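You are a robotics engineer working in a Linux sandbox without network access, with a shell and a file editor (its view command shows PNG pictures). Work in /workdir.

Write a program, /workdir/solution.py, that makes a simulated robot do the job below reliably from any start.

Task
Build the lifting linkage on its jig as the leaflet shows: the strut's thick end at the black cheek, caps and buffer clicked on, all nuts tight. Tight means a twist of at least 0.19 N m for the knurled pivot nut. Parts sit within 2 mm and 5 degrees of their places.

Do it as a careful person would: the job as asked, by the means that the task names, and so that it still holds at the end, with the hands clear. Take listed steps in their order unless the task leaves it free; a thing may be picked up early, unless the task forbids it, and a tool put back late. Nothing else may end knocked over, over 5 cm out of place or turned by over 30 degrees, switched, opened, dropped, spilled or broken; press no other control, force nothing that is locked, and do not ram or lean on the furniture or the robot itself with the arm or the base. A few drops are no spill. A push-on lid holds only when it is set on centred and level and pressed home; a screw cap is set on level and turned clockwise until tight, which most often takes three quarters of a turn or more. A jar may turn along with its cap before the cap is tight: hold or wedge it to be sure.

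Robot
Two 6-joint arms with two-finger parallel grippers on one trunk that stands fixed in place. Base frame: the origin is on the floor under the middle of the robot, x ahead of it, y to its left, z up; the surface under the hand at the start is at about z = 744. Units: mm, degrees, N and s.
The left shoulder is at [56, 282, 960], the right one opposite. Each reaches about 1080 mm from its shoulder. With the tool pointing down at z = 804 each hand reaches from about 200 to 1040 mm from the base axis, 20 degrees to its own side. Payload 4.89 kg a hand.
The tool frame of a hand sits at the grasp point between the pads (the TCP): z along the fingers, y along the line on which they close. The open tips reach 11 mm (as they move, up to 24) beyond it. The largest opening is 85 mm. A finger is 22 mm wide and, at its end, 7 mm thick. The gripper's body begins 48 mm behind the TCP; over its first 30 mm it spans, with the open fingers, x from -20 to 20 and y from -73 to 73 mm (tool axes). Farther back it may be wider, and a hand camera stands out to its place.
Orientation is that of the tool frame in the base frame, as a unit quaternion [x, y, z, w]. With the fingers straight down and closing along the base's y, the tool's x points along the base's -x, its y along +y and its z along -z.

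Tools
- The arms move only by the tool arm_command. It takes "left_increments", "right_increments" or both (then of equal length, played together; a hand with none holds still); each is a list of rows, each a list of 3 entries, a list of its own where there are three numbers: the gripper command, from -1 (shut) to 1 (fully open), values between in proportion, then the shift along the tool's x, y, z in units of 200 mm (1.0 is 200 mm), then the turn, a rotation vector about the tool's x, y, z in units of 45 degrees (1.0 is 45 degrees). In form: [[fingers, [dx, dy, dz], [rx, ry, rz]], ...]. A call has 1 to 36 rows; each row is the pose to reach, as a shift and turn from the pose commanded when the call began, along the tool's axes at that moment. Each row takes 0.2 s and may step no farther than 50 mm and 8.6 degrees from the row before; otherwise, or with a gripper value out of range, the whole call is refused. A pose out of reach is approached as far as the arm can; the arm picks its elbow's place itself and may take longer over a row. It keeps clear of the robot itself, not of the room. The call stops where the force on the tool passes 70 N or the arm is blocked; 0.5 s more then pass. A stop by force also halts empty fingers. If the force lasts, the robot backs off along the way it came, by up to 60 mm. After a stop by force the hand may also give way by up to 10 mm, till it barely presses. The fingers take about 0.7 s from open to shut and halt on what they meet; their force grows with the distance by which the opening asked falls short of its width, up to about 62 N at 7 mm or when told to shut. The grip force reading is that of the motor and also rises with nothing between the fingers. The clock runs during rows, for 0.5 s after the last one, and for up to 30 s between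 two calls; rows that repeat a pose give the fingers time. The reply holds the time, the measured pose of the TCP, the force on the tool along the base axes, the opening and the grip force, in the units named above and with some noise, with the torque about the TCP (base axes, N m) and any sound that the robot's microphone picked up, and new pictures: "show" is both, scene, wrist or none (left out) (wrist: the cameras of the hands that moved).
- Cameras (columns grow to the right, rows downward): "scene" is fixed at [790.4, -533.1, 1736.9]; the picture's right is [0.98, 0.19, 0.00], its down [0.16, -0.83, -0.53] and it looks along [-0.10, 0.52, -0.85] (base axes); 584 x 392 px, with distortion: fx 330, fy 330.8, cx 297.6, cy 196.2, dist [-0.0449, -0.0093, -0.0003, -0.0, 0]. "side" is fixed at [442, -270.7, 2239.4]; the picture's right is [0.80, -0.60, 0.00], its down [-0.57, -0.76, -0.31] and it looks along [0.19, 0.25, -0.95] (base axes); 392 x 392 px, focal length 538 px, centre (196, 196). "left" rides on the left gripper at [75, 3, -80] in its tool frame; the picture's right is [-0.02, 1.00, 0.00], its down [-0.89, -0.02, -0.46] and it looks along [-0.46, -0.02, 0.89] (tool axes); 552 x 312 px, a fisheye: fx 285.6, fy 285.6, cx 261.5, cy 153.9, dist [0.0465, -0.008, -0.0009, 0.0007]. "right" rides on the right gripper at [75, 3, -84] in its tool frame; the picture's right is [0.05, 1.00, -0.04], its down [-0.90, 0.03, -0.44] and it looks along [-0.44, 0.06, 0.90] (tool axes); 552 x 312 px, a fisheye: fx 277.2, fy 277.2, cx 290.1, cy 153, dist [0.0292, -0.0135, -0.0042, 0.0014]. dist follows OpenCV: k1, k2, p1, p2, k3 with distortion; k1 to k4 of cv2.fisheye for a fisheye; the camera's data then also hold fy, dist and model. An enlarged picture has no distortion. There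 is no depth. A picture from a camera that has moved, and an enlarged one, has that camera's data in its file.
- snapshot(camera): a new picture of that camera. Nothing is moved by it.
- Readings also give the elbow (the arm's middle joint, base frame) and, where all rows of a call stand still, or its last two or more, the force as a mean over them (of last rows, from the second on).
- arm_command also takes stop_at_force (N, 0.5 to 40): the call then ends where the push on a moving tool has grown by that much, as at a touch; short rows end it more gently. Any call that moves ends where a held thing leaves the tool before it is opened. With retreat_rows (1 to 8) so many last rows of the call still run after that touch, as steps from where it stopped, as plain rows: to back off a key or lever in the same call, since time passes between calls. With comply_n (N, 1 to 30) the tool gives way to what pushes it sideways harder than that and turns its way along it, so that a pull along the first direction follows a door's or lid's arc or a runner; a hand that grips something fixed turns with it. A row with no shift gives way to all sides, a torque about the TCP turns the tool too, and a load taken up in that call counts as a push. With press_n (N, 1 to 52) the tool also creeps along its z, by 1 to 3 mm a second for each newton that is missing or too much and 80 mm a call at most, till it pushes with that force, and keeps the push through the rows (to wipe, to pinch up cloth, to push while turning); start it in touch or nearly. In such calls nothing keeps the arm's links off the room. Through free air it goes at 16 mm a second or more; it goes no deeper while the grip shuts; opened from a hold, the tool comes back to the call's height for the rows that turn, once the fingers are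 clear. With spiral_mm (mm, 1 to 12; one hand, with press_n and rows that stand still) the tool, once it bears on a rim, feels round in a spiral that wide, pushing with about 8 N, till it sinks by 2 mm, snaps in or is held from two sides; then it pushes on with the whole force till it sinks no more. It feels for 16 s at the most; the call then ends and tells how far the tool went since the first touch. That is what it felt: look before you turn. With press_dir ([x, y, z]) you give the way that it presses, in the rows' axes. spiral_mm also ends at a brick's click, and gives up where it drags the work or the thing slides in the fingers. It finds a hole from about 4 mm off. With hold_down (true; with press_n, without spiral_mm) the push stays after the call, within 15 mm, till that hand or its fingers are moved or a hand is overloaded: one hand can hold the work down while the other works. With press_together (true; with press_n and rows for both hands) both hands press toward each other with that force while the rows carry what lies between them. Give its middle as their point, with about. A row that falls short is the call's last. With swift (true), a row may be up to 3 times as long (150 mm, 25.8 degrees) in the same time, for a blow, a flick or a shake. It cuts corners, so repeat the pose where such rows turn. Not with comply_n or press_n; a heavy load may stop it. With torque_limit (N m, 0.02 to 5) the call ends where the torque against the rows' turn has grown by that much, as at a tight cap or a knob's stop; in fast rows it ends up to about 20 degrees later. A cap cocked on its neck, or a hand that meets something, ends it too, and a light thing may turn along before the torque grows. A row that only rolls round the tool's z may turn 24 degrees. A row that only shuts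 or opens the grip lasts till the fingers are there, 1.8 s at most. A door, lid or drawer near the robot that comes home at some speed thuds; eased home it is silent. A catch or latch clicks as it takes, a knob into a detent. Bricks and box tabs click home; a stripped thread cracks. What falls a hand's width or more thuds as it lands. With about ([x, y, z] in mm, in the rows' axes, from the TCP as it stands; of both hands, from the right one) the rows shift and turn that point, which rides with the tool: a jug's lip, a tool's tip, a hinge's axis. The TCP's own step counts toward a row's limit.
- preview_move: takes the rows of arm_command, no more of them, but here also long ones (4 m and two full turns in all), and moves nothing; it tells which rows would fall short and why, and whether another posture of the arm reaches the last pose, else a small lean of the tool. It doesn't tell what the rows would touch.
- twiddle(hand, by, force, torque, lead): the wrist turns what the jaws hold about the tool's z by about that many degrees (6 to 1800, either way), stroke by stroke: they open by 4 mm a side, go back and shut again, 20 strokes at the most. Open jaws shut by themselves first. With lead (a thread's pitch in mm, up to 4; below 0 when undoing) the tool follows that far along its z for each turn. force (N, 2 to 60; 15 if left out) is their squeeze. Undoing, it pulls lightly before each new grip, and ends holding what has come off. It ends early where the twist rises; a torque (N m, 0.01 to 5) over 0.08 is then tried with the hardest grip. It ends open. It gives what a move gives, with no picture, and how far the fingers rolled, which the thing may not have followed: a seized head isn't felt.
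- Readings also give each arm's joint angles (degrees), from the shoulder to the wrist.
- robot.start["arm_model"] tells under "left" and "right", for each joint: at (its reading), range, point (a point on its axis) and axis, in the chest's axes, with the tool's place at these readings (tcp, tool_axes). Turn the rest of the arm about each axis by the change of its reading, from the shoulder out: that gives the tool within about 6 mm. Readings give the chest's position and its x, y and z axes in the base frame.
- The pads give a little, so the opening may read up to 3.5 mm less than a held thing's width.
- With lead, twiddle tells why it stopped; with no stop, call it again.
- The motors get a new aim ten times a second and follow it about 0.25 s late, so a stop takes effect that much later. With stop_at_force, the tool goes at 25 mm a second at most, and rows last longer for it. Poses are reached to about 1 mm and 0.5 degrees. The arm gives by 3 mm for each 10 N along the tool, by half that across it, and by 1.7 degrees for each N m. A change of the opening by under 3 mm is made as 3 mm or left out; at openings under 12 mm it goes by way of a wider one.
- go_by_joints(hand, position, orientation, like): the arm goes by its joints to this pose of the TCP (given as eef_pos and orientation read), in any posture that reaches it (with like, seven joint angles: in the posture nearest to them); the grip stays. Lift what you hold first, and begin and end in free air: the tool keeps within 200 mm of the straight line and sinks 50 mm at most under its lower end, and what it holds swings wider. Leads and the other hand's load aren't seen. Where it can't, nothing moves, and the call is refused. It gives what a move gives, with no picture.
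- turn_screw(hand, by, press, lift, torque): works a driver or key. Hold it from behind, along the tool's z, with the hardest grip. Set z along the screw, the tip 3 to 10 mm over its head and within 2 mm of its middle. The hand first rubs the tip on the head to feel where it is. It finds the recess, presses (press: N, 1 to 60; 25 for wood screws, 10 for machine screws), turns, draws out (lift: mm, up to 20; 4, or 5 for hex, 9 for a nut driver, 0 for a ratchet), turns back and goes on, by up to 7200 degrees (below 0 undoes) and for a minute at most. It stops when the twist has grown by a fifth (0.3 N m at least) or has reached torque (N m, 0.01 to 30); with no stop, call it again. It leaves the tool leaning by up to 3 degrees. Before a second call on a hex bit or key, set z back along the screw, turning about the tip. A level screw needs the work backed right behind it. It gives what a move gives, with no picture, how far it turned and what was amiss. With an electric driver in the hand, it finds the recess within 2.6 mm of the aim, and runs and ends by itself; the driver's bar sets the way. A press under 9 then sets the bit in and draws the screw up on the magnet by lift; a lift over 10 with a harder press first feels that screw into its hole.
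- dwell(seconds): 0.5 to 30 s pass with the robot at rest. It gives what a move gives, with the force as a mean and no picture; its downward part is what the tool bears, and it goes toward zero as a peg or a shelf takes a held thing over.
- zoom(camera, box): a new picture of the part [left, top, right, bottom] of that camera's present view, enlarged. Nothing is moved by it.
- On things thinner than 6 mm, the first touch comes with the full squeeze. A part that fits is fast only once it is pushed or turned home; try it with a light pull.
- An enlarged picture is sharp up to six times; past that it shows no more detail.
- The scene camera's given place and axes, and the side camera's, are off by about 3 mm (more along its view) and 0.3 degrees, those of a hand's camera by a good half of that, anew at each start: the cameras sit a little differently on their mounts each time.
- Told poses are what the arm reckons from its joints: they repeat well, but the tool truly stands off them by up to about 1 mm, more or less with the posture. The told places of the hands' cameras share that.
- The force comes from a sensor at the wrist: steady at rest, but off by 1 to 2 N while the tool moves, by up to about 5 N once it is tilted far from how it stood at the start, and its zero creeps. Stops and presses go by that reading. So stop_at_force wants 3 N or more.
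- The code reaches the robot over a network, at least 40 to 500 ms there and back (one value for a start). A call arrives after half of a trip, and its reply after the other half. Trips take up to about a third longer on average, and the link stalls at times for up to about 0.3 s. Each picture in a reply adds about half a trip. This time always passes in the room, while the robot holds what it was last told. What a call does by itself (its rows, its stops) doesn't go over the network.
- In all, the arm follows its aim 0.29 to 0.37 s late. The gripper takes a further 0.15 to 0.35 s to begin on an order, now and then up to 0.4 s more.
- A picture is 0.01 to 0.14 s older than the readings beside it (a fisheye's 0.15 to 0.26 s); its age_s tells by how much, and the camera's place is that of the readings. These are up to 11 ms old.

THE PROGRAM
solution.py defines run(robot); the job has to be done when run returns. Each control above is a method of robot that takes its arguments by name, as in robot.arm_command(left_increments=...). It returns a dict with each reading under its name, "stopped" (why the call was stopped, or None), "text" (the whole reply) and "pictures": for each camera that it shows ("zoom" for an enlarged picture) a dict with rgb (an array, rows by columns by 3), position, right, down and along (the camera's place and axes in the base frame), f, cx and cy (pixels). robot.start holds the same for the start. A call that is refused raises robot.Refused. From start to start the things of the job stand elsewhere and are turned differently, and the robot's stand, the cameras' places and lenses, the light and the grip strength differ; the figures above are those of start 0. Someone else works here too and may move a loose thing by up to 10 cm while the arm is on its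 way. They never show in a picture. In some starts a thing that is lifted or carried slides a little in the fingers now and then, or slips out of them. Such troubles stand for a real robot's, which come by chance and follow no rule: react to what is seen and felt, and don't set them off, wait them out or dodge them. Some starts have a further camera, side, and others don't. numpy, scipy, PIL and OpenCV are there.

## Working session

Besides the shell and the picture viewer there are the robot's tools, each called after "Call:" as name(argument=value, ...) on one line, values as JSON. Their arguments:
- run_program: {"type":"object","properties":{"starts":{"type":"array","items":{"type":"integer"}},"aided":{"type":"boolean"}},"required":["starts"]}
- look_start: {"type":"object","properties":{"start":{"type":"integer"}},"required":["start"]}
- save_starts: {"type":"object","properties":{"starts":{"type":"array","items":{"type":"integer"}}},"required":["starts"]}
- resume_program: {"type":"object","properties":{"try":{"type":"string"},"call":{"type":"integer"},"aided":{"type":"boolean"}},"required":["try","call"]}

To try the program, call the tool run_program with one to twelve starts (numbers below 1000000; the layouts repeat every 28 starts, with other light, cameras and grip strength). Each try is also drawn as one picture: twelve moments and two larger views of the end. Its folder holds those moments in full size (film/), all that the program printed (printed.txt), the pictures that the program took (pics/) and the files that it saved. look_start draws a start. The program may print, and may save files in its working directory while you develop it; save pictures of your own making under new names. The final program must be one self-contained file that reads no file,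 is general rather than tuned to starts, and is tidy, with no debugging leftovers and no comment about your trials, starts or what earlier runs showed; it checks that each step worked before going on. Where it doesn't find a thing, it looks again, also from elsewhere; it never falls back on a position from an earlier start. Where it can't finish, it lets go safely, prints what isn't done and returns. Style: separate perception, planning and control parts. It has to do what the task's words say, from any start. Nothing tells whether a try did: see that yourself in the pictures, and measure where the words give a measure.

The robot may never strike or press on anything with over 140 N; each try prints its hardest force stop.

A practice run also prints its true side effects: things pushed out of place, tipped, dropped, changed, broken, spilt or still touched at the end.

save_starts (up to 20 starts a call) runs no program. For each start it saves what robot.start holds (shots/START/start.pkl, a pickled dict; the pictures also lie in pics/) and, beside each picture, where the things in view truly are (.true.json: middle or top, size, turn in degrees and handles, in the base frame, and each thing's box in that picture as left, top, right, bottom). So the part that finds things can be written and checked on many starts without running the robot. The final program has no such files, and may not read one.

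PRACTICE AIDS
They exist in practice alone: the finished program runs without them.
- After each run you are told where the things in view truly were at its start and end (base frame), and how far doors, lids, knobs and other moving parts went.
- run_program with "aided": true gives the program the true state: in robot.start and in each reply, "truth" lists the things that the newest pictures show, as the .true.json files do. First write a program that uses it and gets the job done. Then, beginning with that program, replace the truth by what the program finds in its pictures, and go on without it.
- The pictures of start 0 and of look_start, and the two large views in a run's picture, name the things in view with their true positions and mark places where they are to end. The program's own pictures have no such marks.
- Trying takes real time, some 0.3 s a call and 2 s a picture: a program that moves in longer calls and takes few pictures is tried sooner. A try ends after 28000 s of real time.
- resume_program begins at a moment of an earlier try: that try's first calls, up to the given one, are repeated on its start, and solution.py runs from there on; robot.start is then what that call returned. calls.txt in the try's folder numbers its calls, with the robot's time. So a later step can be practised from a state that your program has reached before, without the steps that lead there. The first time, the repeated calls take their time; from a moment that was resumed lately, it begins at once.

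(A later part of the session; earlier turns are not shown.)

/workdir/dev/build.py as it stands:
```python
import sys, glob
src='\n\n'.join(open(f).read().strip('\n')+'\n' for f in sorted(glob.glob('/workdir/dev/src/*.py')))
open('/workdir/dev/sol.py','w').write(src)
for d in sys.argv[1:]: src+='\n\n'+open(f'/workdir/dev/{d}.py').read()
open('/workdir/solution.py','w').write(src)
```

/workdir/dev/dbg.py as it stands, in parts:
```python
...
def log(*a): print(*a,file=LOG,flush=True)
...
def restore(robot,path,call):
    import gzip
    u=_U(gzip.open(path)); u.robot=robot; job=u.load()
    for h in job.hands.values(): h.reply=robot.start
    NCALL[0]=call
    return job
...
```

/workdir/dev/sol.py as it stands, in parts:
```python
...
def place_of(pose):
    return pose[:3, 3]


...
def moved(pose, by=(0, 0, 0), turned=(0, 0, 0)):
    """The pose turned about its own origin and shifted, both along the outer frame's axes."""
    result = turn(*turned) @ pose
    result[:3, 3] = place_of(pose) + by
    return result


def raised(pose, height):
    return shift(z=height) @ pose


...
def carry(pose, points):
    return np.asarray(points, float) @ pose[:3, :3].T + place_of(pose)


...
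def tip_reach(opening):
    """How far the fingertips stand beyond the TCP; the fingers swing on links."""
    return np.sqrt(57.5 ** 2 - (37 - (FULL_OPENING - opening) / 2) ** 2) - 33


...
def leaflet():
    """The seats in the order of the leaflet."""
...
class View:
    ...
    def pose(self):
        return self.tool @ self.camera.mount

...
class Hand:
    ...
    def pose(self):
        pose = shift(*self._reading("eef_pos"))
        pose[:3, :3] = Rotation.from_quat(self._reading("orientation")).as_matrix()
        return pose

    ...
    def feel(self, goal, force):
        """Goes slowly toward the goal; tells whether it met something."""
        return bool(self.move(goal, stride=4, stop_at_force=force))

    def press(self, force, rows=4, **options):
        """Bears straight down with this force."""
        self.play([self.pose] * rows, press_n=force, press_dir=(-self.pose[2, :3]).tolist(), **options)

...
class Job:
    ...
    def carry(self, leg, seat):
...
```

View /workdir/view/a.png

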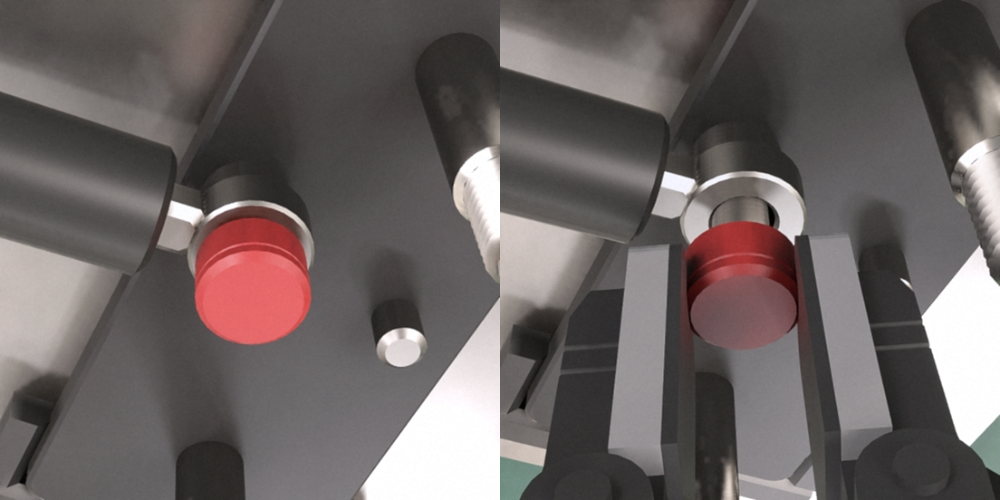

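```bash
cd /workdir && python3 - <<'EOF'
import glob,re
rows=[]
for f in sorted(glob.glob('runs/0*/log.txt')):
    L=open(f).read().split('\n')
    for i,l in enumerate(L):
        if l.startswith(' LEG') and ('eye cap last' in l or 'buffer last' in l):
            m=re.findall(r'\[([^\]]*)\]',l); a=[float(x) for x in m[-1].split()]
            j=i+1; ev=''
            while j<len(L) and not L[j].startswith((' LEG','SEAT','END')):
                if "'press_n': 52" in L[j]: ev+=('P' if ' o 0.0' in L[j] else 'h')
                if 'snap' in L[j]: ev+='*'
                j+=1
            lean=(a[0]**2+a[1]**2)**.5
            if ev and (lean>3 or ev!='h*'): print(f[5:-8],'cap' if 'cap' in l else 'buf',a,ev)
            rows.append(ev)
from collections import Counter; print(Counter(rows))
EOF
cat > dev/drv.py <<'EOF'
def go(robot):
    job=restore(robot,'/workdir/runs/027_start34/state03.pkl',161)
    h=job.hands['right']; h.asked_opening=0; h.heard_snap=False
    T=h.pose.copy()
    h.go(raised(h.pose,15))
    e=min((carry(T,(s*11,0,tip_reach(0))) for s in (-1,1)),key=lambda p:p[2]); c=carry(T,(0,0,tip_reach(0)))
    log('edge',e,'mid',c,'stud',place_of(job.fitters['right'].jig@leaflet()[3].pose))
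    d=(c-e)*(1,1,0)*9/11
    G=moved(T,d)
    h.go(raised(G,15)); h.feel(raised(G,-2),6)
    h.press(52,6); h.press(2)
    h.go(raised(h.pose,40))
EOF
python3 dev/build.py dbg drv
```

```text
010_start2 cap [-0.0, 0.0, -77.0] *h
010_start2 cap [-0.0, 0.0, -17.0] *h
010_start2 buf [-0.0, 0.0, 28.0] *h
017_start10 cap [-3.0, -8.0, -20.0] h*
017_start12 buf [-0.0, -0.0, 20.0] hP*
018_start11 cap [-0.0, 0.0, -62.0] *h
018_start11 cap [-0.0, 0.0, -17.0] hP
018_start14 cap [-0.0, -0.0, -64.0] h**
018_start15 buf [-0.0, -0.0, 20.0] h*h
018_start16 cap [-7.0, -14.0, -27.0] h*
018_start16 buf [12.0, -11.0, 48.0] h*
018_start3 cap [0.0, -0.0, -26.0] *h
018_start3 buf [3.0, -8.0, 19.0] *h
018_start7 buf [11.0, -12.0, 42.0] h*
018_start9 cap [-0.0, -0.0, -77.0] *h
019_start17 cap [-9.0, -14.0, -32.0] h*
019_start5 cap [-0.0, -0.0, -78.0] *h
019_start6 cap [-8.0, -0.0, -89.0] h*
019_start6 buf [12.0, -21.0, 31.0] h*
020_start1 buf [5.0, -6.0, 39.0] h*
020_start17 cap [-5.0, -15.0, -17.0] h*
020_start5 cap [-0.0, -0.0, -78.0] *h
020_start5 cap [-4.0, -7.0, -33.0] *h
020_start5 buf [-0.0, -0.0, 27.0] P*
020_start6 cap [8.0, -2.0, 76.0] h*
020_start6 cap [0.0, -0.0, -29.0] *h
020_start6 buf [2.0, -8.0, 16.0] h*
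021_start10 cap [-3.0, -8.0, -20.0] h*
021_start10 buf [-0.0, -0.0, 40.0] hh*
021_start12 buf [0.0, -0.0, 20.0] hP*
021_start19 buf [0.0, -0.0, 27.0] hhP*
021_start2 cap [-0.0, 0.0, -18.0] *h
021_start8 cap [-0.0, -0.0, -28.0] *h
023_start11 buf [-0.0, 0.0, 43.0] *h
023_start6 cap [8.0, -2.0, 76.0] *h
023_start6 cap [0.0, -0.0, -29.0] *h
023_start6 buf [-32.0, -1.0, -89.0] h*
025_start17 cap [-9.0, -14.0, -32.0] *h
025_start31 cap [-0.0, -0.0, -86.0] hP*
025_start31 buf [3.0, -8.0, 19.0] h*
025_start36 cap [-0.0, 0.0, -88.0] *h
025_start36 buf [-0.0, 0.0, 17.0] h*h
025_start38 cap [-3.0, -8.0, -20.0] *h*
025_start38 buf [-0.0, -0.0, 40.0] *h*
027_start30 buf [-0.0, -0.0, 27.0] *h
027_start32 buf [-0.0, -0.0, 18.0] hhh*
027_start34 cap [8.0, -2.0, 76.0] hP
027_start35 buf [11.0, -12.0, 41.0] h*
027_start37 cap [0.0, -0.0, -77.0] hP*
027_start37 cap [0.0, -0.0, -17.0] hP*
027_start37 buf [0.0, -0.0, 28.0] hP*
027_start39 cap [-0.0, -0.0, -18.0] *h
027_start39 buf [-0.0, -0.0, 42.0] hhh*h
031_start41 cap [-0.0, 0.0, -87.0] hP*
031_start41 cap [-0.0, 0.0, -27.0] hP*
031_start42 cap [-0.0, -0.0, -64.0] *h
031_start42 buf [-0.0, -0.0, 41.0] h*h
031_start44 cap [-7.0, -14.0, -27.0] h*
031_start44 buf [12.0, -11.0, 48.0] h*
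031_start45 cap [-9.0, -14.0, -32.0] h*
031_start46 cap [-0.0, 0.0, -85.0] *h
031_start46 buf [-0.0, 0.0, 20.0] hP*
Counter({'h*': 118, '': 36, '*h': 22, 'hP*': 9, 'h*h': 3, 'hP': 2, '*h*': 2, 'h**': 1, 'P*': 1, 'hh*': 1, 'hhP*': 1, 'hhh*': 1, 'hhh*h': 1})
```

Call:
resume_program(try="027_start34", call=161)

```text
start 34: the program ran to its end; ended at 296 s after 6 calls; force stops 0; side effects: none; picture: runs/034_start34/film.png
truly, at the start (base frame, mm): pinned column cheek middle [890.0, 132.0, 775.0], turned 87.0 degrees; outer column cheek middle [935.0, 239.0, 762.0], turned 16.0 degrees; flanged bush middle [631.0, -419.0, 760.0], turned -55.0 degrees; flanged bush middle [720.0, -365.0, 760.0], turned -142.0 degrees; pinned head cheek middle [803.0, -431.0, 775.0], turned 58.0 degrees; outer head cheek middle [746.0, -543.0, 762.0], turned -22.0 degrees; flanged bush middle [594.0, -121.0, 760.0], turned -61.0 degrees; flanged bush middle [695.0, -108.0, 760.0], turned 99.0 degrees; gas strut middle [583.0, -306.0, 767.0], turned -117.0 degrees; linkage bar middle [675.0, 54.0, 758.0], turned -107.0 degrees; linkage bar middle [743.0, 92.0, 758.0], turned -108.0 degrees; eye cap middle [795.0, 396.0, 752.0], turned 95.0 degrees; knurled pivot nut middle [670.0, -293.0, 753.0], turned -88.0 degrees; knurled pivot nut middle [747.0, 314.0, 753.0], turned -86.0 degrees; eye cap middle [630.0, -354.0, 752.0], turned -79.0 degrees; knurled pivot nut middle [544.0, -484.0, 753.0], turned -147.0 degrees
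truly, at the end (base frame, mm): pinned column cheek middle [877.0, 8.0, 785.0], turned -104.0 degrees; outer column cheek middle [935.0, 239.0, 762.0], turned 16.0 degrees; flanged bush middle [631.0, -419.0, 760.0], turned -55.0 degrees; flanged bush middle [720.0, -365.0, 760.0], turned -142.0 degrees; pinned head cheek middle [809.0, -263.0, 785.0], turned -104.0 degrees; outer head cheek middle [746.0, -543.0, 762.0], turned -22.0 degrees; flanged bush middle [594.0, -121.0, 760.0], turned -61.0 degrees; flanged bush middle [695.0, -108.0, 760.0], turned 99.0 degrees; gas strut middle [843.0, -127.0, 776.0], turned -99.0 degrees; linkage bar middle [675.0, 54.0, 758.0], turned -107.0 degrees; linkage bar middle [743.0, 92.0, 758.0], turned -108.0 degrees; eye cap middle [795.0, 396.0, 752.0], turned 95.0 degrees; knurled pivot nut middle [670.0, -293.0, 753.0], turned -88.0 degrees; knurled pivot nut middle [747.0, 314.0, 753.0], turned -86.0 degrees; eye cap middle [863.0, -7.0, 785.0], turned -3.0 degrees; knurled pivot nut middle [544.0, -484.0, 753.0], turned -147.0 degrees
```

```bash
cd /workdir && cut -c1-300 runs/034_start34/log.txt
```

```text
  #162 arm r rows 3  t 288.2 r1 p [859.4, -7.9, 826.3] F [0.8, 0.8, 0.5] M [-0.12, 0.11, -0.02] o 0.0 35.8 
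edge [852.51  -9.62 788.76] mid [863.03  -6.83 790.33] stud [862.6   -7.38 779.27]
  #163 arm r rows 3  t 289.5 r1 p [868.2, -5.8, 829.1] F [-0.1, 0.3, 1.4] M [-0.04, 0.03, 0.02] o 0.0 35.3 
  #164 arm r rows 5 {'stop_at_force': 6.0} t 291.2 r1 p [868.2, -5.6, 815.2] F [-0.1, 0.6, 5.4] M [-0.17, 0.15, 0.01] o 0.0 39.1 
  #165 arm r rows 6 {'press_n': 52.0, 'press_dir': [0.14, -0.0, 0.99]} t 293.2 r3 p [868.0, -5.7, 813.3] F [-11.1, -4.1, 49.0] M [-0.46, 0.74, 0.01] o 0.0 38.8 heard: snap
  #166 arm r rows 4 {'press_n': 2.0, 'press_dir': [0.14, -0.0, 0.99]} t 294.7 r2 p [867.8, -5.5, 814.1] F [0.0, 1.1, 3.8] M [-0.22, 0.13, 0.0] o 0.0 38.6 
  #167 arm r rows 3  t 296.1 r1 p [868.8, -5.6, 852.0] F [0.1, 0.6, 0.4] M [-0.09, 0.04, -0.01] o 0.0 35.2 
END real 9 cpu 1 mem 123
```

```bash
cd /workdir && awk '/^SEAT 3 /,/^SEAT 6 /' runs/018_start11/log.txt | cut -c1-230 | grep -E "SEAT|LEG|press_n|snap|gap|pushed|stop_at_force': 8|TROUBLE|looks"; echo; awk '/^SEAT 3 /,/^SEAT 6 /' runs/018_start14/log.txt | grep -E "SEAT|snap" | cut -c1-260; awk '/^SEAT 3 /,/^SEAT 6 /' runs/025_start38/log.txt | grep -E "SEAT|snap" | cut -c1-160
```

```text
SEAT 3 eye cap on the column stud call 146 cpu 69 {'snapshot': 3, 'arm_command': 164, 'zoom': 57} t= 283.4
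 LEG left eye cap last cost 5.4 w 16 [ 746. -134.  742.] [ 0. -0. 30.] -> [762.3 216.6 775.6] [ -0.   0. -62.]
   gap 9.77
  #162 arm l rows 3 {'stop_at_force': 8.0} t 307.6 r2 p [763.2, 217.2, 804.1] F [0.0, -0.4, -5.0] M [-0.11, 0.01, 0.0] o 15.7 96.7 heard: snap | stopped in row 3 (left hand): the force on the tool changed by as much as was asked; 
   gap 1.97
  #163 arm l rows 6 {'press_n': 52.0, 'press_dir': [-0.01, 0.0, 1.0]} t 309.6 r3 p [763.5, 216.7, 802.1] F [-12.9, -1.4, 50.7] M [-0.11, 0.41, 0.01] o 15.7 96.5 
  #164 arm l rows 4 {'press_n': 2.0, 'press_dir': [-0.01, -0.01, 1.0]} t 311.2 r2 p [763.6, 216.7, 802.3] F [-0.4, -2.4, 2.6] M [-0.15, 0.02, 0.01] o 15.7 96.8 
   gap 0.17
   F61 looks_seated sup 0.81 n 97 [-0.04 -0.04  0.43] [ 0.02 -0.05 -0.  ]
SEAT 4 eye cap on the head stud call 168 cpu 70 {'snapshot': 3, 'arm_command': 190, 'zoom': 64} t= 314.5
 LEG right eye cap last cost 3.7 w 16 [ 838. -343.  743.] [ 0. -0. 30.] -> [834.7 -17.2 775.6] [ -0.   0. -17.]
TROUBLE Trouble ('the right arm was stopped (stopped in row 12 (right hand): the held thing left the tool; the commanded pose is now the measured one)',)
 LEG right eye cap last cost 4.3 w 16 [ 872. -126.  744.] [ -0.  -0. -30.] -> [834.7 -17.2 775.6] [ -0.   0. -17.]
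   gap 9.63
  #203 arm r rows 3 {'stop_at_force': 8.0} t 368.6 r1 p [827.3, -14.5, 808.2] F [-0.9, -0.1, 4.7] M [-0.03, -0.06, 0.0] o 15.7 96.4 
   gap 0.55
  #204 arm r rows 6 {'press_n': 52.0, 'press_dir': [0.06, 0.01, 1.0]} t 370.5 r3 p [829.7, -13.2, 808.0] F [-3.8, -1.8, 49.1] M [-0.2, 0.01, -0.03] o 15.7 96.6 
  #205 arm r rows 4 {'press_n': 2.0, 'press_dir': [0.08, -0.0, 1.0]} t 372.1 r2 p [828.4, -14.0, 808.1] F [1.3, 0.8, 5.0] M [0.0, -0.08, -0.01] o 15.7 96.9 
   gap 0.48
  #210 arm r rows 6 {'press_n': 52.0, 'press_dir': [-0.0, 0.0, 1.0]} t 381.5 r2 p [835.1, -15.6, 806.0] F [-11.4, -5.0, 51.0] M [-0.18, 0.34, -0.02] o 0.0 86.4 
  #211 arm r rows 4 {'press_n': 2.0, 'press_dir': [0.01, -0.0, 1.0]} t 383.1 r2 p [835.0, -15.8, 806.2] F [1.4, 0.2, 4.1] M [0.07, -0.01, 0.02] o 0.0 76.9 
   pushed [-3.22]
TROUBLE Trouble ('it is not in its seat',)
 LEG left eye cap last cost 34.2 w 16 [728.   9. 752.] [-20.  35.  30.] -> [834.7 -17.2 775.6] [-40.   2.  88.]
TROUBLE Trouble ('the eye cap is not where it was seen',)
TROUBLE Trouble ('no eye cap is found within reach',)
TROUBLE Trouble ('no eye cap is found within reach',)
TROUBLE Trouble ('no eye cap is found within reach',)
TROUBLE Trouble ('no eye cap is found within reach',)
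TROUBLE Trouble ('no eye cap is found within reach',)
TROUBLE Trouble ('no eye cap is found within reach',)

SEAT 3 eye cap on the column stud call 127 cpu 66 {'snapshot': 2, 'arm_command': 180, 'zoom': 63} t= 274.6
  #144 arm l rows 7 {'press_n': 52.0, 'press_dir': [-0.01, 0.0, 1.0]} t 308.0 r4 p [746.8, 264.4, 791.4] F [-13.4, 0.1, 51.7] M [-0.09, 0.41, -0.03] o 15.5 36.4 heard: snap
  #146 arm l rows 2  t 311.7 r2 p [746.6, 265.3, 790.1] F [0.2, 0.5, -0.5] M [-0.06, 0.03, 0.0] o 22.4 0.0 heard: snap
SEAT 4 eye cap on the head stud call 149 cpu 68 {'snapshot': 2, 'arm_command': 217, 'zoom': 72} t= 313.7
  #166 arm r rows 6 {'press_n': 52.0, 'press_dir': [0.0, 0.02, 1.0]} t 348.7 r4 p [813.5, 27.8, 791.4] F [-14.0, -8.1, 49.7] M [-0.04, 0.33, -0.09] o 15.5 36.8 heard: snap
SEAT 5 buffer on its peg call 171 cpu 69 {'snapshot': 2, 'arm_command': 253, 'zoom': 81} t= 354.4
  #188 arm l rows 6 {'press_n': 52.0, 'press_dir': [0.01, -0.0, 1.0]} t 394.6 r4 p [750.6, 297.6, 776.6] F [-11.4, 2.9, 45.9] M [-0.08, 0.36, 0.01] o 18.8 36.8 heard: snap
SEAT 6 flanged bush on the rear column pin call 193 cpu 70 {'snapshot': 2, 'arm_command': 289, 'zoom': 90} t= 400.7
SEAT 3 eye cap on the column stud call 122 cpu 42 {'snapshot': 2, 'arm_command': 138, 'zoom': 47} t= 240.5
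  #139 arm l rows 6 {'press_n': 52.0, 'press_dir': [-0.01, -0.01, 1.0]} t 269.5 r3 p [765.6, 324.1, 804.6] F [-13.0, -1.3, 52.3] M [0.0, 0.4, 0.0] o 15.4 40.4 h
SEAT 4 eye cap on the head stud call 144 cpu 44 {'snapshot': 2, 'arm_command': 173, 'zoom': 53} t= 274.6
  #160 arm l rows 3 {'stop_at_force': 8.0} t 298.2 r2 p [826.2, 88.4, 807.5] F [0.1, 0.1, 1.5] M [0.0, -0.07, 0.02] o 15.4 41.2 heard: snap | stopped in row 3 (
  #163 arm l rows 2  t 303.9 r3 p [826.5, 88.5, 806.4] F [-0.1, 0.0, 0.8] M [0.0, -0.03, 0.01] o 22.4 0.1 heard: snap
SEAT 5 buffer on its peg call 166 cpu 45 {'snapshot': 2, 'arm_command': 206, 'zoom': 61} t= 305.8
  #180 arm l rows 4 {'stop_at_force': 8.0} t 330.8 r3 p [769.2, 358.3, 796.2] F [-1.5, 0.0, 5.2] M [0.05, 0.03, 0.02] o 18.9 40.6 heard: snap
  #183 arm l rows 2  t 336.1 r4 p [769.2, 357.8, 789.4] F [-0.4, -0.6, 2.4] M [0.04, -0.01, 0.03] o 25.6 0.1 heard: snap
SEAT 6 flanged bush on the rear column pin call 186 cpu 46 {'snapshot': 2, 'arm_command': 242, 'zoom': 68} t= 337.9
```

```bash
cd /workdir && grep -E "^  #(143|144|145|146|147) " runs/018_start14/log.txt | cut -c1-230; echo; grep -E "^  #(159|16[0-4]|179|18[0-4]) " runs/025_start38/log.txt | cut -c1-230; echo; grep -h -o "heard: [^|]*" runs/0*/log.txt | sort | uniq -c
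```

```text
  #143 arm l rows 3 {'stop_at_force': 8.0} t 305.6 r2 p [746.9, 265.0, 796.9] F [0.1, -1.1, 0.0] M [-0.08, 0.04, -0.01] o 15.5 37.1 stopped in row 3 (left hand): the force on the tool changed by as much as was asked; the commanded
  #144 arm l rows 7 {'press_n': 52.0, 'press_dir': [-0.01, 0.0, 1.0]} t 308.0 r4 p [746.8, 264.4, 791.4] F [-13.4, 0.1, 51.7] M [-0.09, 0.41, -0.03] o 15.5 36.4 heard: snap
  #145 arm l rows 4 {'press_n': 2.0, 'press_dir': [-0.0, -0.0, 1.0]} t 309.8 r3 p [746.5, 264.8, 791.7] F [1.0, -2.1, 2.5] M [-0.03, 0.02, 0.01] o 15.5 37.1 heard: pop
  #146 arm l rows 2  t 311.7 r2 p [746.6, 265.3, 790.1] F [0.2, 0.5, -0.5] M [-0.06, 0.03, 0.0] o 22.4 0.0 heard: snap
  #147 arm l rows 5  t 313.7 r1 p [746.4, 265.1, 824.9] F [0.7, 0.7, -0.8] M [-0.1, 0.08, -0.02] o 22.4 0.1 

  #159 arm l rows 3  t 296.6 r2 p [825.7, 88.6, 817.8] F [-0.4, 0.5, 0.6] M [-0.08, -0.08, 0.0] o 15.4 41.7 
  #160 arm l rows 3 {'stop_at_force': 8.0} t 298.2 r2 p [826.2, 88.4, 807.5] F [0.1, 0.1, 1.5] M [0.0, -0.07, 0.02] o 15.4 41.2 heard: snap | stopped in row 3 (left hand): the force on the tool changed by as much as was asked; the
  #161 arm l rows 6 {'press_n': 52.0, 'press_dir': [0.14, 0.01, 0.99]} t 300.3 r4 p [826.7, 88.1, 805.9] F [-13.6, 4.1, 50.9] M [0.42, 0.3, 0.06] o 15.4 41.2 
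  #162 arm l rows 4 {'press_n': 2.0, 'press_dir': [0.14, -0.0, 0.99]} t 301.9 r4 p [826.6, 88.5, 806.4] F [0.5, -0.9, 4.5] M [0.03, -0.03, 0.01] o 15.4 40.6 heard: pop
  #163 arm l rows 2  t 303.9 r3 p [826.5, 88.5, 806.4] F [-0.1, 0.0, 0.8] M [0.0, -0.03, 0.01] o 22.4 0.1 heard: snap
  #164 arm l rows 5  t 305.8 r1 p [826.2, 88.9, 839.9] F [-0.2, 0.0, -0.1] M [-0.01, -0.05, 0.0] o 22.4 0.0 
  #179 arm l rows 5  t 329.2 r2 p [769.2, 358.2, 807.7] F [0.0, -0.1, 0.2] M [0.02, -0.01, 0.0] o 18.9 40.6 
  #180 arm l rows 4 {'stop_at_force': 8.0} t 330.8 r3 p [769.2, 358.3, 796.2] F [-1.5, 0.0, 5.2] M [0.05, 0.03, 0.02] o 18.9 40.6 heard: snap
  #181 arm l rows 6 {'press_n': 52.0, 'press_dir': [-0.01, 0.0, 1.0]} t 332.8 r4 p [770.2, 358.7, 790.0] F [-12.5, 1.5, 51.0] M [0.1, 0.37, -0.07] o 18.9 41.0 
  #182 arm l rows 4 {'press_n': 2.0, 'press_dir': [0.0, 0.0, 1.0]} t 334.4 r4 p [770.0, 358.5, 790.1] F [1.2, 0.8, 3.3] M [0.02, -0.03, 0.03] o 18.9 40.8 heard: pop
  #183 arm l rows 2  t 336.1 r4 p [769.2, 357.8, 789.4] F [-0.4, -0.6, 2.4] M [0.04, -0.01, 0.03] o 25.6 0.1 heard: snap
  #184 arm l rows 5  t 337.9 r2 p [769.4, 358.4, 824.3] F [-0.2, -0.2, 0.0] M [0.02, -0.05, -0.02] o 25.6 0.0 

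      3 heard: pop
    150 heard: snap
     14 heard: snap 
      2 heard: thud
      1 heard: thud 
```

```bash
cd /workdir && cp -r dev/src dev/src_v031 && cat dev/ed.py && grep -n -A4 "^def tool_pose" dev/src/*.py && cat dev/src/40_reach.py && cat dev/src/10_geometry.py
```

```text
def sub(p,a,b,n=1):
    p='/workdir/dev/src/'+p; s=open(p).read(); assert a in s,(p,a); open(p,'w').write(s.replace(a,b) if n==0 else s.replace(a,b,n))
def between(p,a,b,new):
    p='/workdir/dev/src/'+p; s=open(p).read(); i=s.index(a); j=s.index(b,i) if b else len(s); open(p,'w').write(s[:i]+new+s[j:])
dev/src/40_reach.py:5:def tool_pose(place, yaw=0.0, pitch=0.0):
dev/src/40_reach.py-6-    """Fingers down and the camera toward the robot; then turned upright, and about the closing axis."""
dev/src/40_reach.py-7-    return shift(*place) @ turn(z=yaw) @ POINTING_DOWN @ turn(y=pitch)
dev/src/40_reach.py-8-
dev/src/40_reach.py-9-
# ======================================================================================
# Planning
# ======================================================================================

def tool_pose(place, yaw=0.0, pitch=0.0):
    """Fingers down and the camera toward the robot; then turned upright, and about the closing axis."""
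    return shift(*place) @ turn(z=yaw) @ POINTING_DOWN @ turn(y=pitch)


def lean_and_yaw(tool):
    """A tool's orientation as its lean from pointing down (x, y) and its turn about the upright."""
    lean = swing(-UP, tool[:3, 2])
    return np.r_[lean[:2], heading(turn(*-lean) @ tool @ POINTING_DOWN)]


def backed_off(tool, distance):
    """The tool moved as nearly upward as it can be while a part stays between its pads."""
    way = UP - tool[2, 1] * tool[:3, 1]
    return moved(tool, distance * way / norm(way))


def hovering(tool):
    """The pose from which the hand has its first close look at what it is to take."""
    return raised(backed_off(tool, 22), 43)


def slides(lengths):
    """Level shifts of these lengths, all round."""
    return [carry(turn(z=angle), (length, 0, 0)) for length in lengths for angle in range(0, 360, 20)]


def between(start, end, share):
    """The tool pose at this share of a straight way that never winds the wrist round its back."""
    first, last = (np.r_[place_of(pose), lean_and_yaw(pose)] for pose in (start, end))
    x, y, z, *lean, yaw = first + share * (last - first)
    return moved(tool_pose((x, y, z), yaw), turned=(*lean, 0))


def path_through(poses, stride):
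    """Tool poses along straight lines, at most so many mm and 8 degrees apart."""
    path = []
    for start, end in zip(poses, poses[1:]):
        *lean, yaw = lean_and_yaw(end) - lean_and_yaw(start)
        count = max(norm(place_of(end) - place_of(start)) / stride, (norm(lean) + abs(yaw)) / 8, 1)
        path += [between(start, end, share) for share in np.linspace(0, 1, int(np.ceil(count)) + 1)[1:]]
    return path


class Reach:
    """What one arm can reach with its elbow up and its wrist unwound."""

    def __init__(self, start, side):
        model = start["arm_model"][side]
        chest = shift(*start["chest position"])
        chest[:3, :3] = np.transpose(start["chest axes"])
        self.base, shoulder, _, elbow, forearm_end, wrist, flange = carry(chest, model["point"])
        across = chest[:3, :3] @ model["axis"][1]
        down = chest[:3, :3] @ model["axis"][6]
        self.length = sum(norm(np.cross(link, across))
                          for link in (elbow - shoulder, forearm_end - elbow))
        self.offset = (wrist - self.base) @ across
        self.neck = norm(np.cross(flange - wrist, down))
        self.hand = abs((carry(chest, model["tcp"]) - wrist) @ down)

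    def viewpoints(self, mount, point, distance, yaw, most_pitch=0):
        """Tool poses within reach whose camera looks at this point from so far, the most upright first."""
        tools = [tool_pose((0, 0, 0), yaw, pitch) for pitch in range(most_pitch, -40, -3)]
        tools = [moved(tool, point - carry(tool @ mount, (0, 0, distance))) for tool in tools]
        return [tool for tool in tools if self.spare(tool) > 15]

    def drawn_in(self, tool):
        """This pose, brought as much nearer to the shoulder as it takes to reach it."""
        inward = (self.base - place_of(tool)) * (1, 1, 0)
        nearer = (moved(tool, distance * inward / norm(inward)) for distance in range(0, 150, 2))
        return next((pose for pose in nearer if self.spare(pose) > 1), tool)

    def spare(self, tool):
        """How much farther the arm could stretch at this pose; below zero if it is not to be had."""
        centre = place_of(tool) - self.hand * tool[:3, 2] - self.base
        distance = norm(centre[:2])
        if distance < 300:
            return -1.0
        bearing = np.arctan2(centre[1], centre[0]) - np.arcsin(self.offset / distance)
        forward = np.array([np.cos(bearing), np.sin(bearing), 0])
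        neck = np.cross(tool[:3, 2], np.cross(UP, forward))
        yaw = lean_and_yaw(tool)[2]
        if abs(yaw) > 135 or abs(yaw - np.degrees(bearing)) > 155 or norm(neck) < 0.5:
            return -1.0
        wrist = centre - self.neck * neck / norm(neck)
        return self.length - np.hypot(wrist @ forward, wrist[2])
"""Builds the lifting linkage on its jig, in the order that the leaflet shows.

Perception fits edge models of the parts to pictures from the hands' cameras.
Planning picks a hand, a grasp and, where needed, a place to set a part down in between.
Control moves the hands and does the guarded contacts. The job ties these together.
Units are mm, degrees and N; a pose is a 4 x 4 matrix.
"""
from contextlib import suppress
from dataclasses import dataclass
from functools import cached_property
from itertools import cycle, product
from operator import itemgetter

import cv2
import numpy as np
from numpy.linalg import inv, norm
from scipy import ndimage
from scipy.optimize import least_squares
from scipy.sparse.csgraph import dijkstra
from scipy.spatial.transform import Rotation

# ======================================================================================
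# Geometry
# ======================================================================================

UP = np.array([0.0, 0.0, 1.0])


def shift(x=0.0, y=0.0, z=0.0):
    pose = np.eye(4)
    pose[:3, 3] = x, y, z
    return pose


def turn(x=0.0, y=0.0, z=0.0):
    """The pose of a rotation vector."""
    pose = np.eye(4)
    pose[:3, :3] = cv2.Rodrigues(np.radians([x, y, z], dtype=float))[0]
    return pose


def place_of(pose):
    return pose[:3, 3]


def turn_of(pose):
    return Rotation.from_matrix(pose[:3, :3]).as_rotvec(degrees=True)


def heading(pose):
    return np.degrees(np.arctan2(pose[1, 0], pose[0, 0]))


def angle_between(a, b):
    return np.degrees(np.arctan2(norm(np.cross(a, b)), a @ b))


def tilt_of(pose):
    return angle_between(pose[:3, 2], UP)


def swing(a, b):
    """The shortest rotation vector that takes direction a to direction b."""
    axis = np.cross(a, b)
    return axis / max(norm(axis), 1e-12) * angle_between(a, b)


def moved(pose, by=(0, 0, 0), turned=(0, 0, 0)):
    """The pose turned about its own origin and shifted, both along the outer frame's axes."""
    result = turn(*turned) @ pose
    result[:3, 3] = place_of(pose) + by
    return result


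def raised(pose, height):
    return shift(z=height) @ pose


def midway(first, second):
    return moved(first, (place_of(second) - place_of(first)) / 2, turn_of(second @ inv(first)) / 2)


def carry(pose, points):
    return np.asarray(points, float) @ pose[:3, :3].T + place_of(pose)


def lattice(*axes):
    return np.stack(np.meshgrid(*axes, indexing="ij"), -1).reshape(-1, len(axes)).astype(float)


class Solids:
    """A union of prisms with rounded corners, each given as (pose, half sizes, corner radius)."""

    def __init__(self, prisms=()):
        self.prisms = list(prisms)

    def __add__(self, other):
        return Solids(self.prisms + other.prisms)

    def at(self, pose):
        return Solids((pose @ own, half, corner) for own, half, corner in self.prisms)

    def near(self, point, reach):
        return Solids(p for p in self.prisms if norm(place_of(p[0]) - point) < reach + norm(p[1]))

    @cached_property
    def _arrays(self):
        return [np.array(column, np.float32) for column in zip(*self.prisms)]

    def distance(self, points):
        """The signed distance of each point from the union."""
        if not self.prisms:
            return np.full(len(points), 1e3)
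        poses, half, corner = self._arrays
        local = (np.float32(points) - poses[:, None, :3, 3]) @ poses[:, :3, :3]
        x, y, z = np.moveaxis(np.abs(local) - half[:, None], -1, 0)
        corner = corner[:, None]
        return self._outside(self._outside(x + corner, y + corner) - corner, z).min(0)

    @staticmethod
    def _outside(a, b):
        return np.sqrt(np.maximum(a, 0) ** 2 + np.maximum(b, 0) ** 2) + np.maximum(a, b).clip(None, 0)

    def skin(self, spacing=7.0):
        """Points along the upright faces of the prisms."""
        points = []
        for pose, half, corner in self.prisms:
            grid = lattice(*[np.linspace(-h, h, 2 * int(h / spacing) + 3) for h in half[:2]],
                           np.linspace(-half[2], half[2], int(2 * half[2] / spacing) + 2))
            grid = grid[np.isclose(abs(grid[:, :2]), half[:2]).any(1)]
            core = grid[:, :2].clip(corner - half[:2], half[:2] - corner)
            outward = grid[:, :2] - core
            grid[:, :2] = core + corner * outward / (norm(outward, axis=1, keepdims=True) + 1e-9)
            points.append(carry(pose, grid))
        return np.vstack(points)

    def hide(self, points, eye):
        """Which points cannot be seen from the eye."""
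        length = norm(eye - points, axis=1)
        rays = (eye - points) / length[:, None]
        gone = np.full(len(points), 0.8)
        hidden = np.zeros(len(points), bool)
        while (todo := np.flatnonzero(~hidden & (gone < length))).size:
            gap = self.distance(points[todo] + rays[todo] * gone[todo, None])
            hidden[todo] = gap < -0.25
            gone[todo] += np.maximum(gap, 0.8 + 0.03 * gone[todo].clip(None, 80))
        return hidden


def box(xs, ys, zs, corner=0.0):
    low, high = np.sort(np.array([xs, ys, zs], float)).T
    return Solids([(shift(*(low + high) / 2), (high - low) / 2, corner)])


def post(radius, zs, at=(0, 0)):
    return box(*[(middle - radius, middle + radius) for middle in at], zs, radius)


def union(solids):
    return sum(solids, Solids())


# An edge sample is a row: point (3), tangent (3) and, where the edge is a cylinder's outline,
# the signed radius by which it stands off that point on the cylinder's axis.

def ring(radius, z, at=(0, 0)):
    angles = np.linspace(0, 2 * np.pi, int(20 + 2 * radius), endpoint=False)
    cos, sin, zero = np.cos(angles), np.sin(angles), 0 * angles
    return np.c_[at[0] + radius * cos, at[1] + radius * sin, z + zero, -sin, cos, zero, zero]


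def line(start, end, spacing=2.5, radius=0.0):
    span = np.subtract(end, start, dtype=float)
    count = max(3, int(norm(span) / spacing))
    points = start + np.outer((np.arange(count) + 0.5) / count, span)
    return np.c_[points, np.tile(np.r_[span / norm(span), radius], (count, 1))]


def outline(radius, start, end, spacing=1.5):
    return np.vstack([line(start, end, spacing, sign * radius) for sign in (-1, 1)])


def frame(half_x, half_y, z, at=(0, 0), corner=1.0):
    x, y = half_x - corner, half_y - corner
    sides = [line((-x, s * half_y, z), (x, s * half_y, z)) for s in (-1, 1)]
    sides += [line((s * half_x, -y, z), (s * half_x, y, z)) for s in (-1, 1)]
    return edges_at(shift(*at), np.vstack(sides))


def edges_at(pose, edges):
    return np.c_[carry(pose, edges[:, :3]), edges[:, 3:6] @ pose[:3, :3].T, edges[:, 6]]
```

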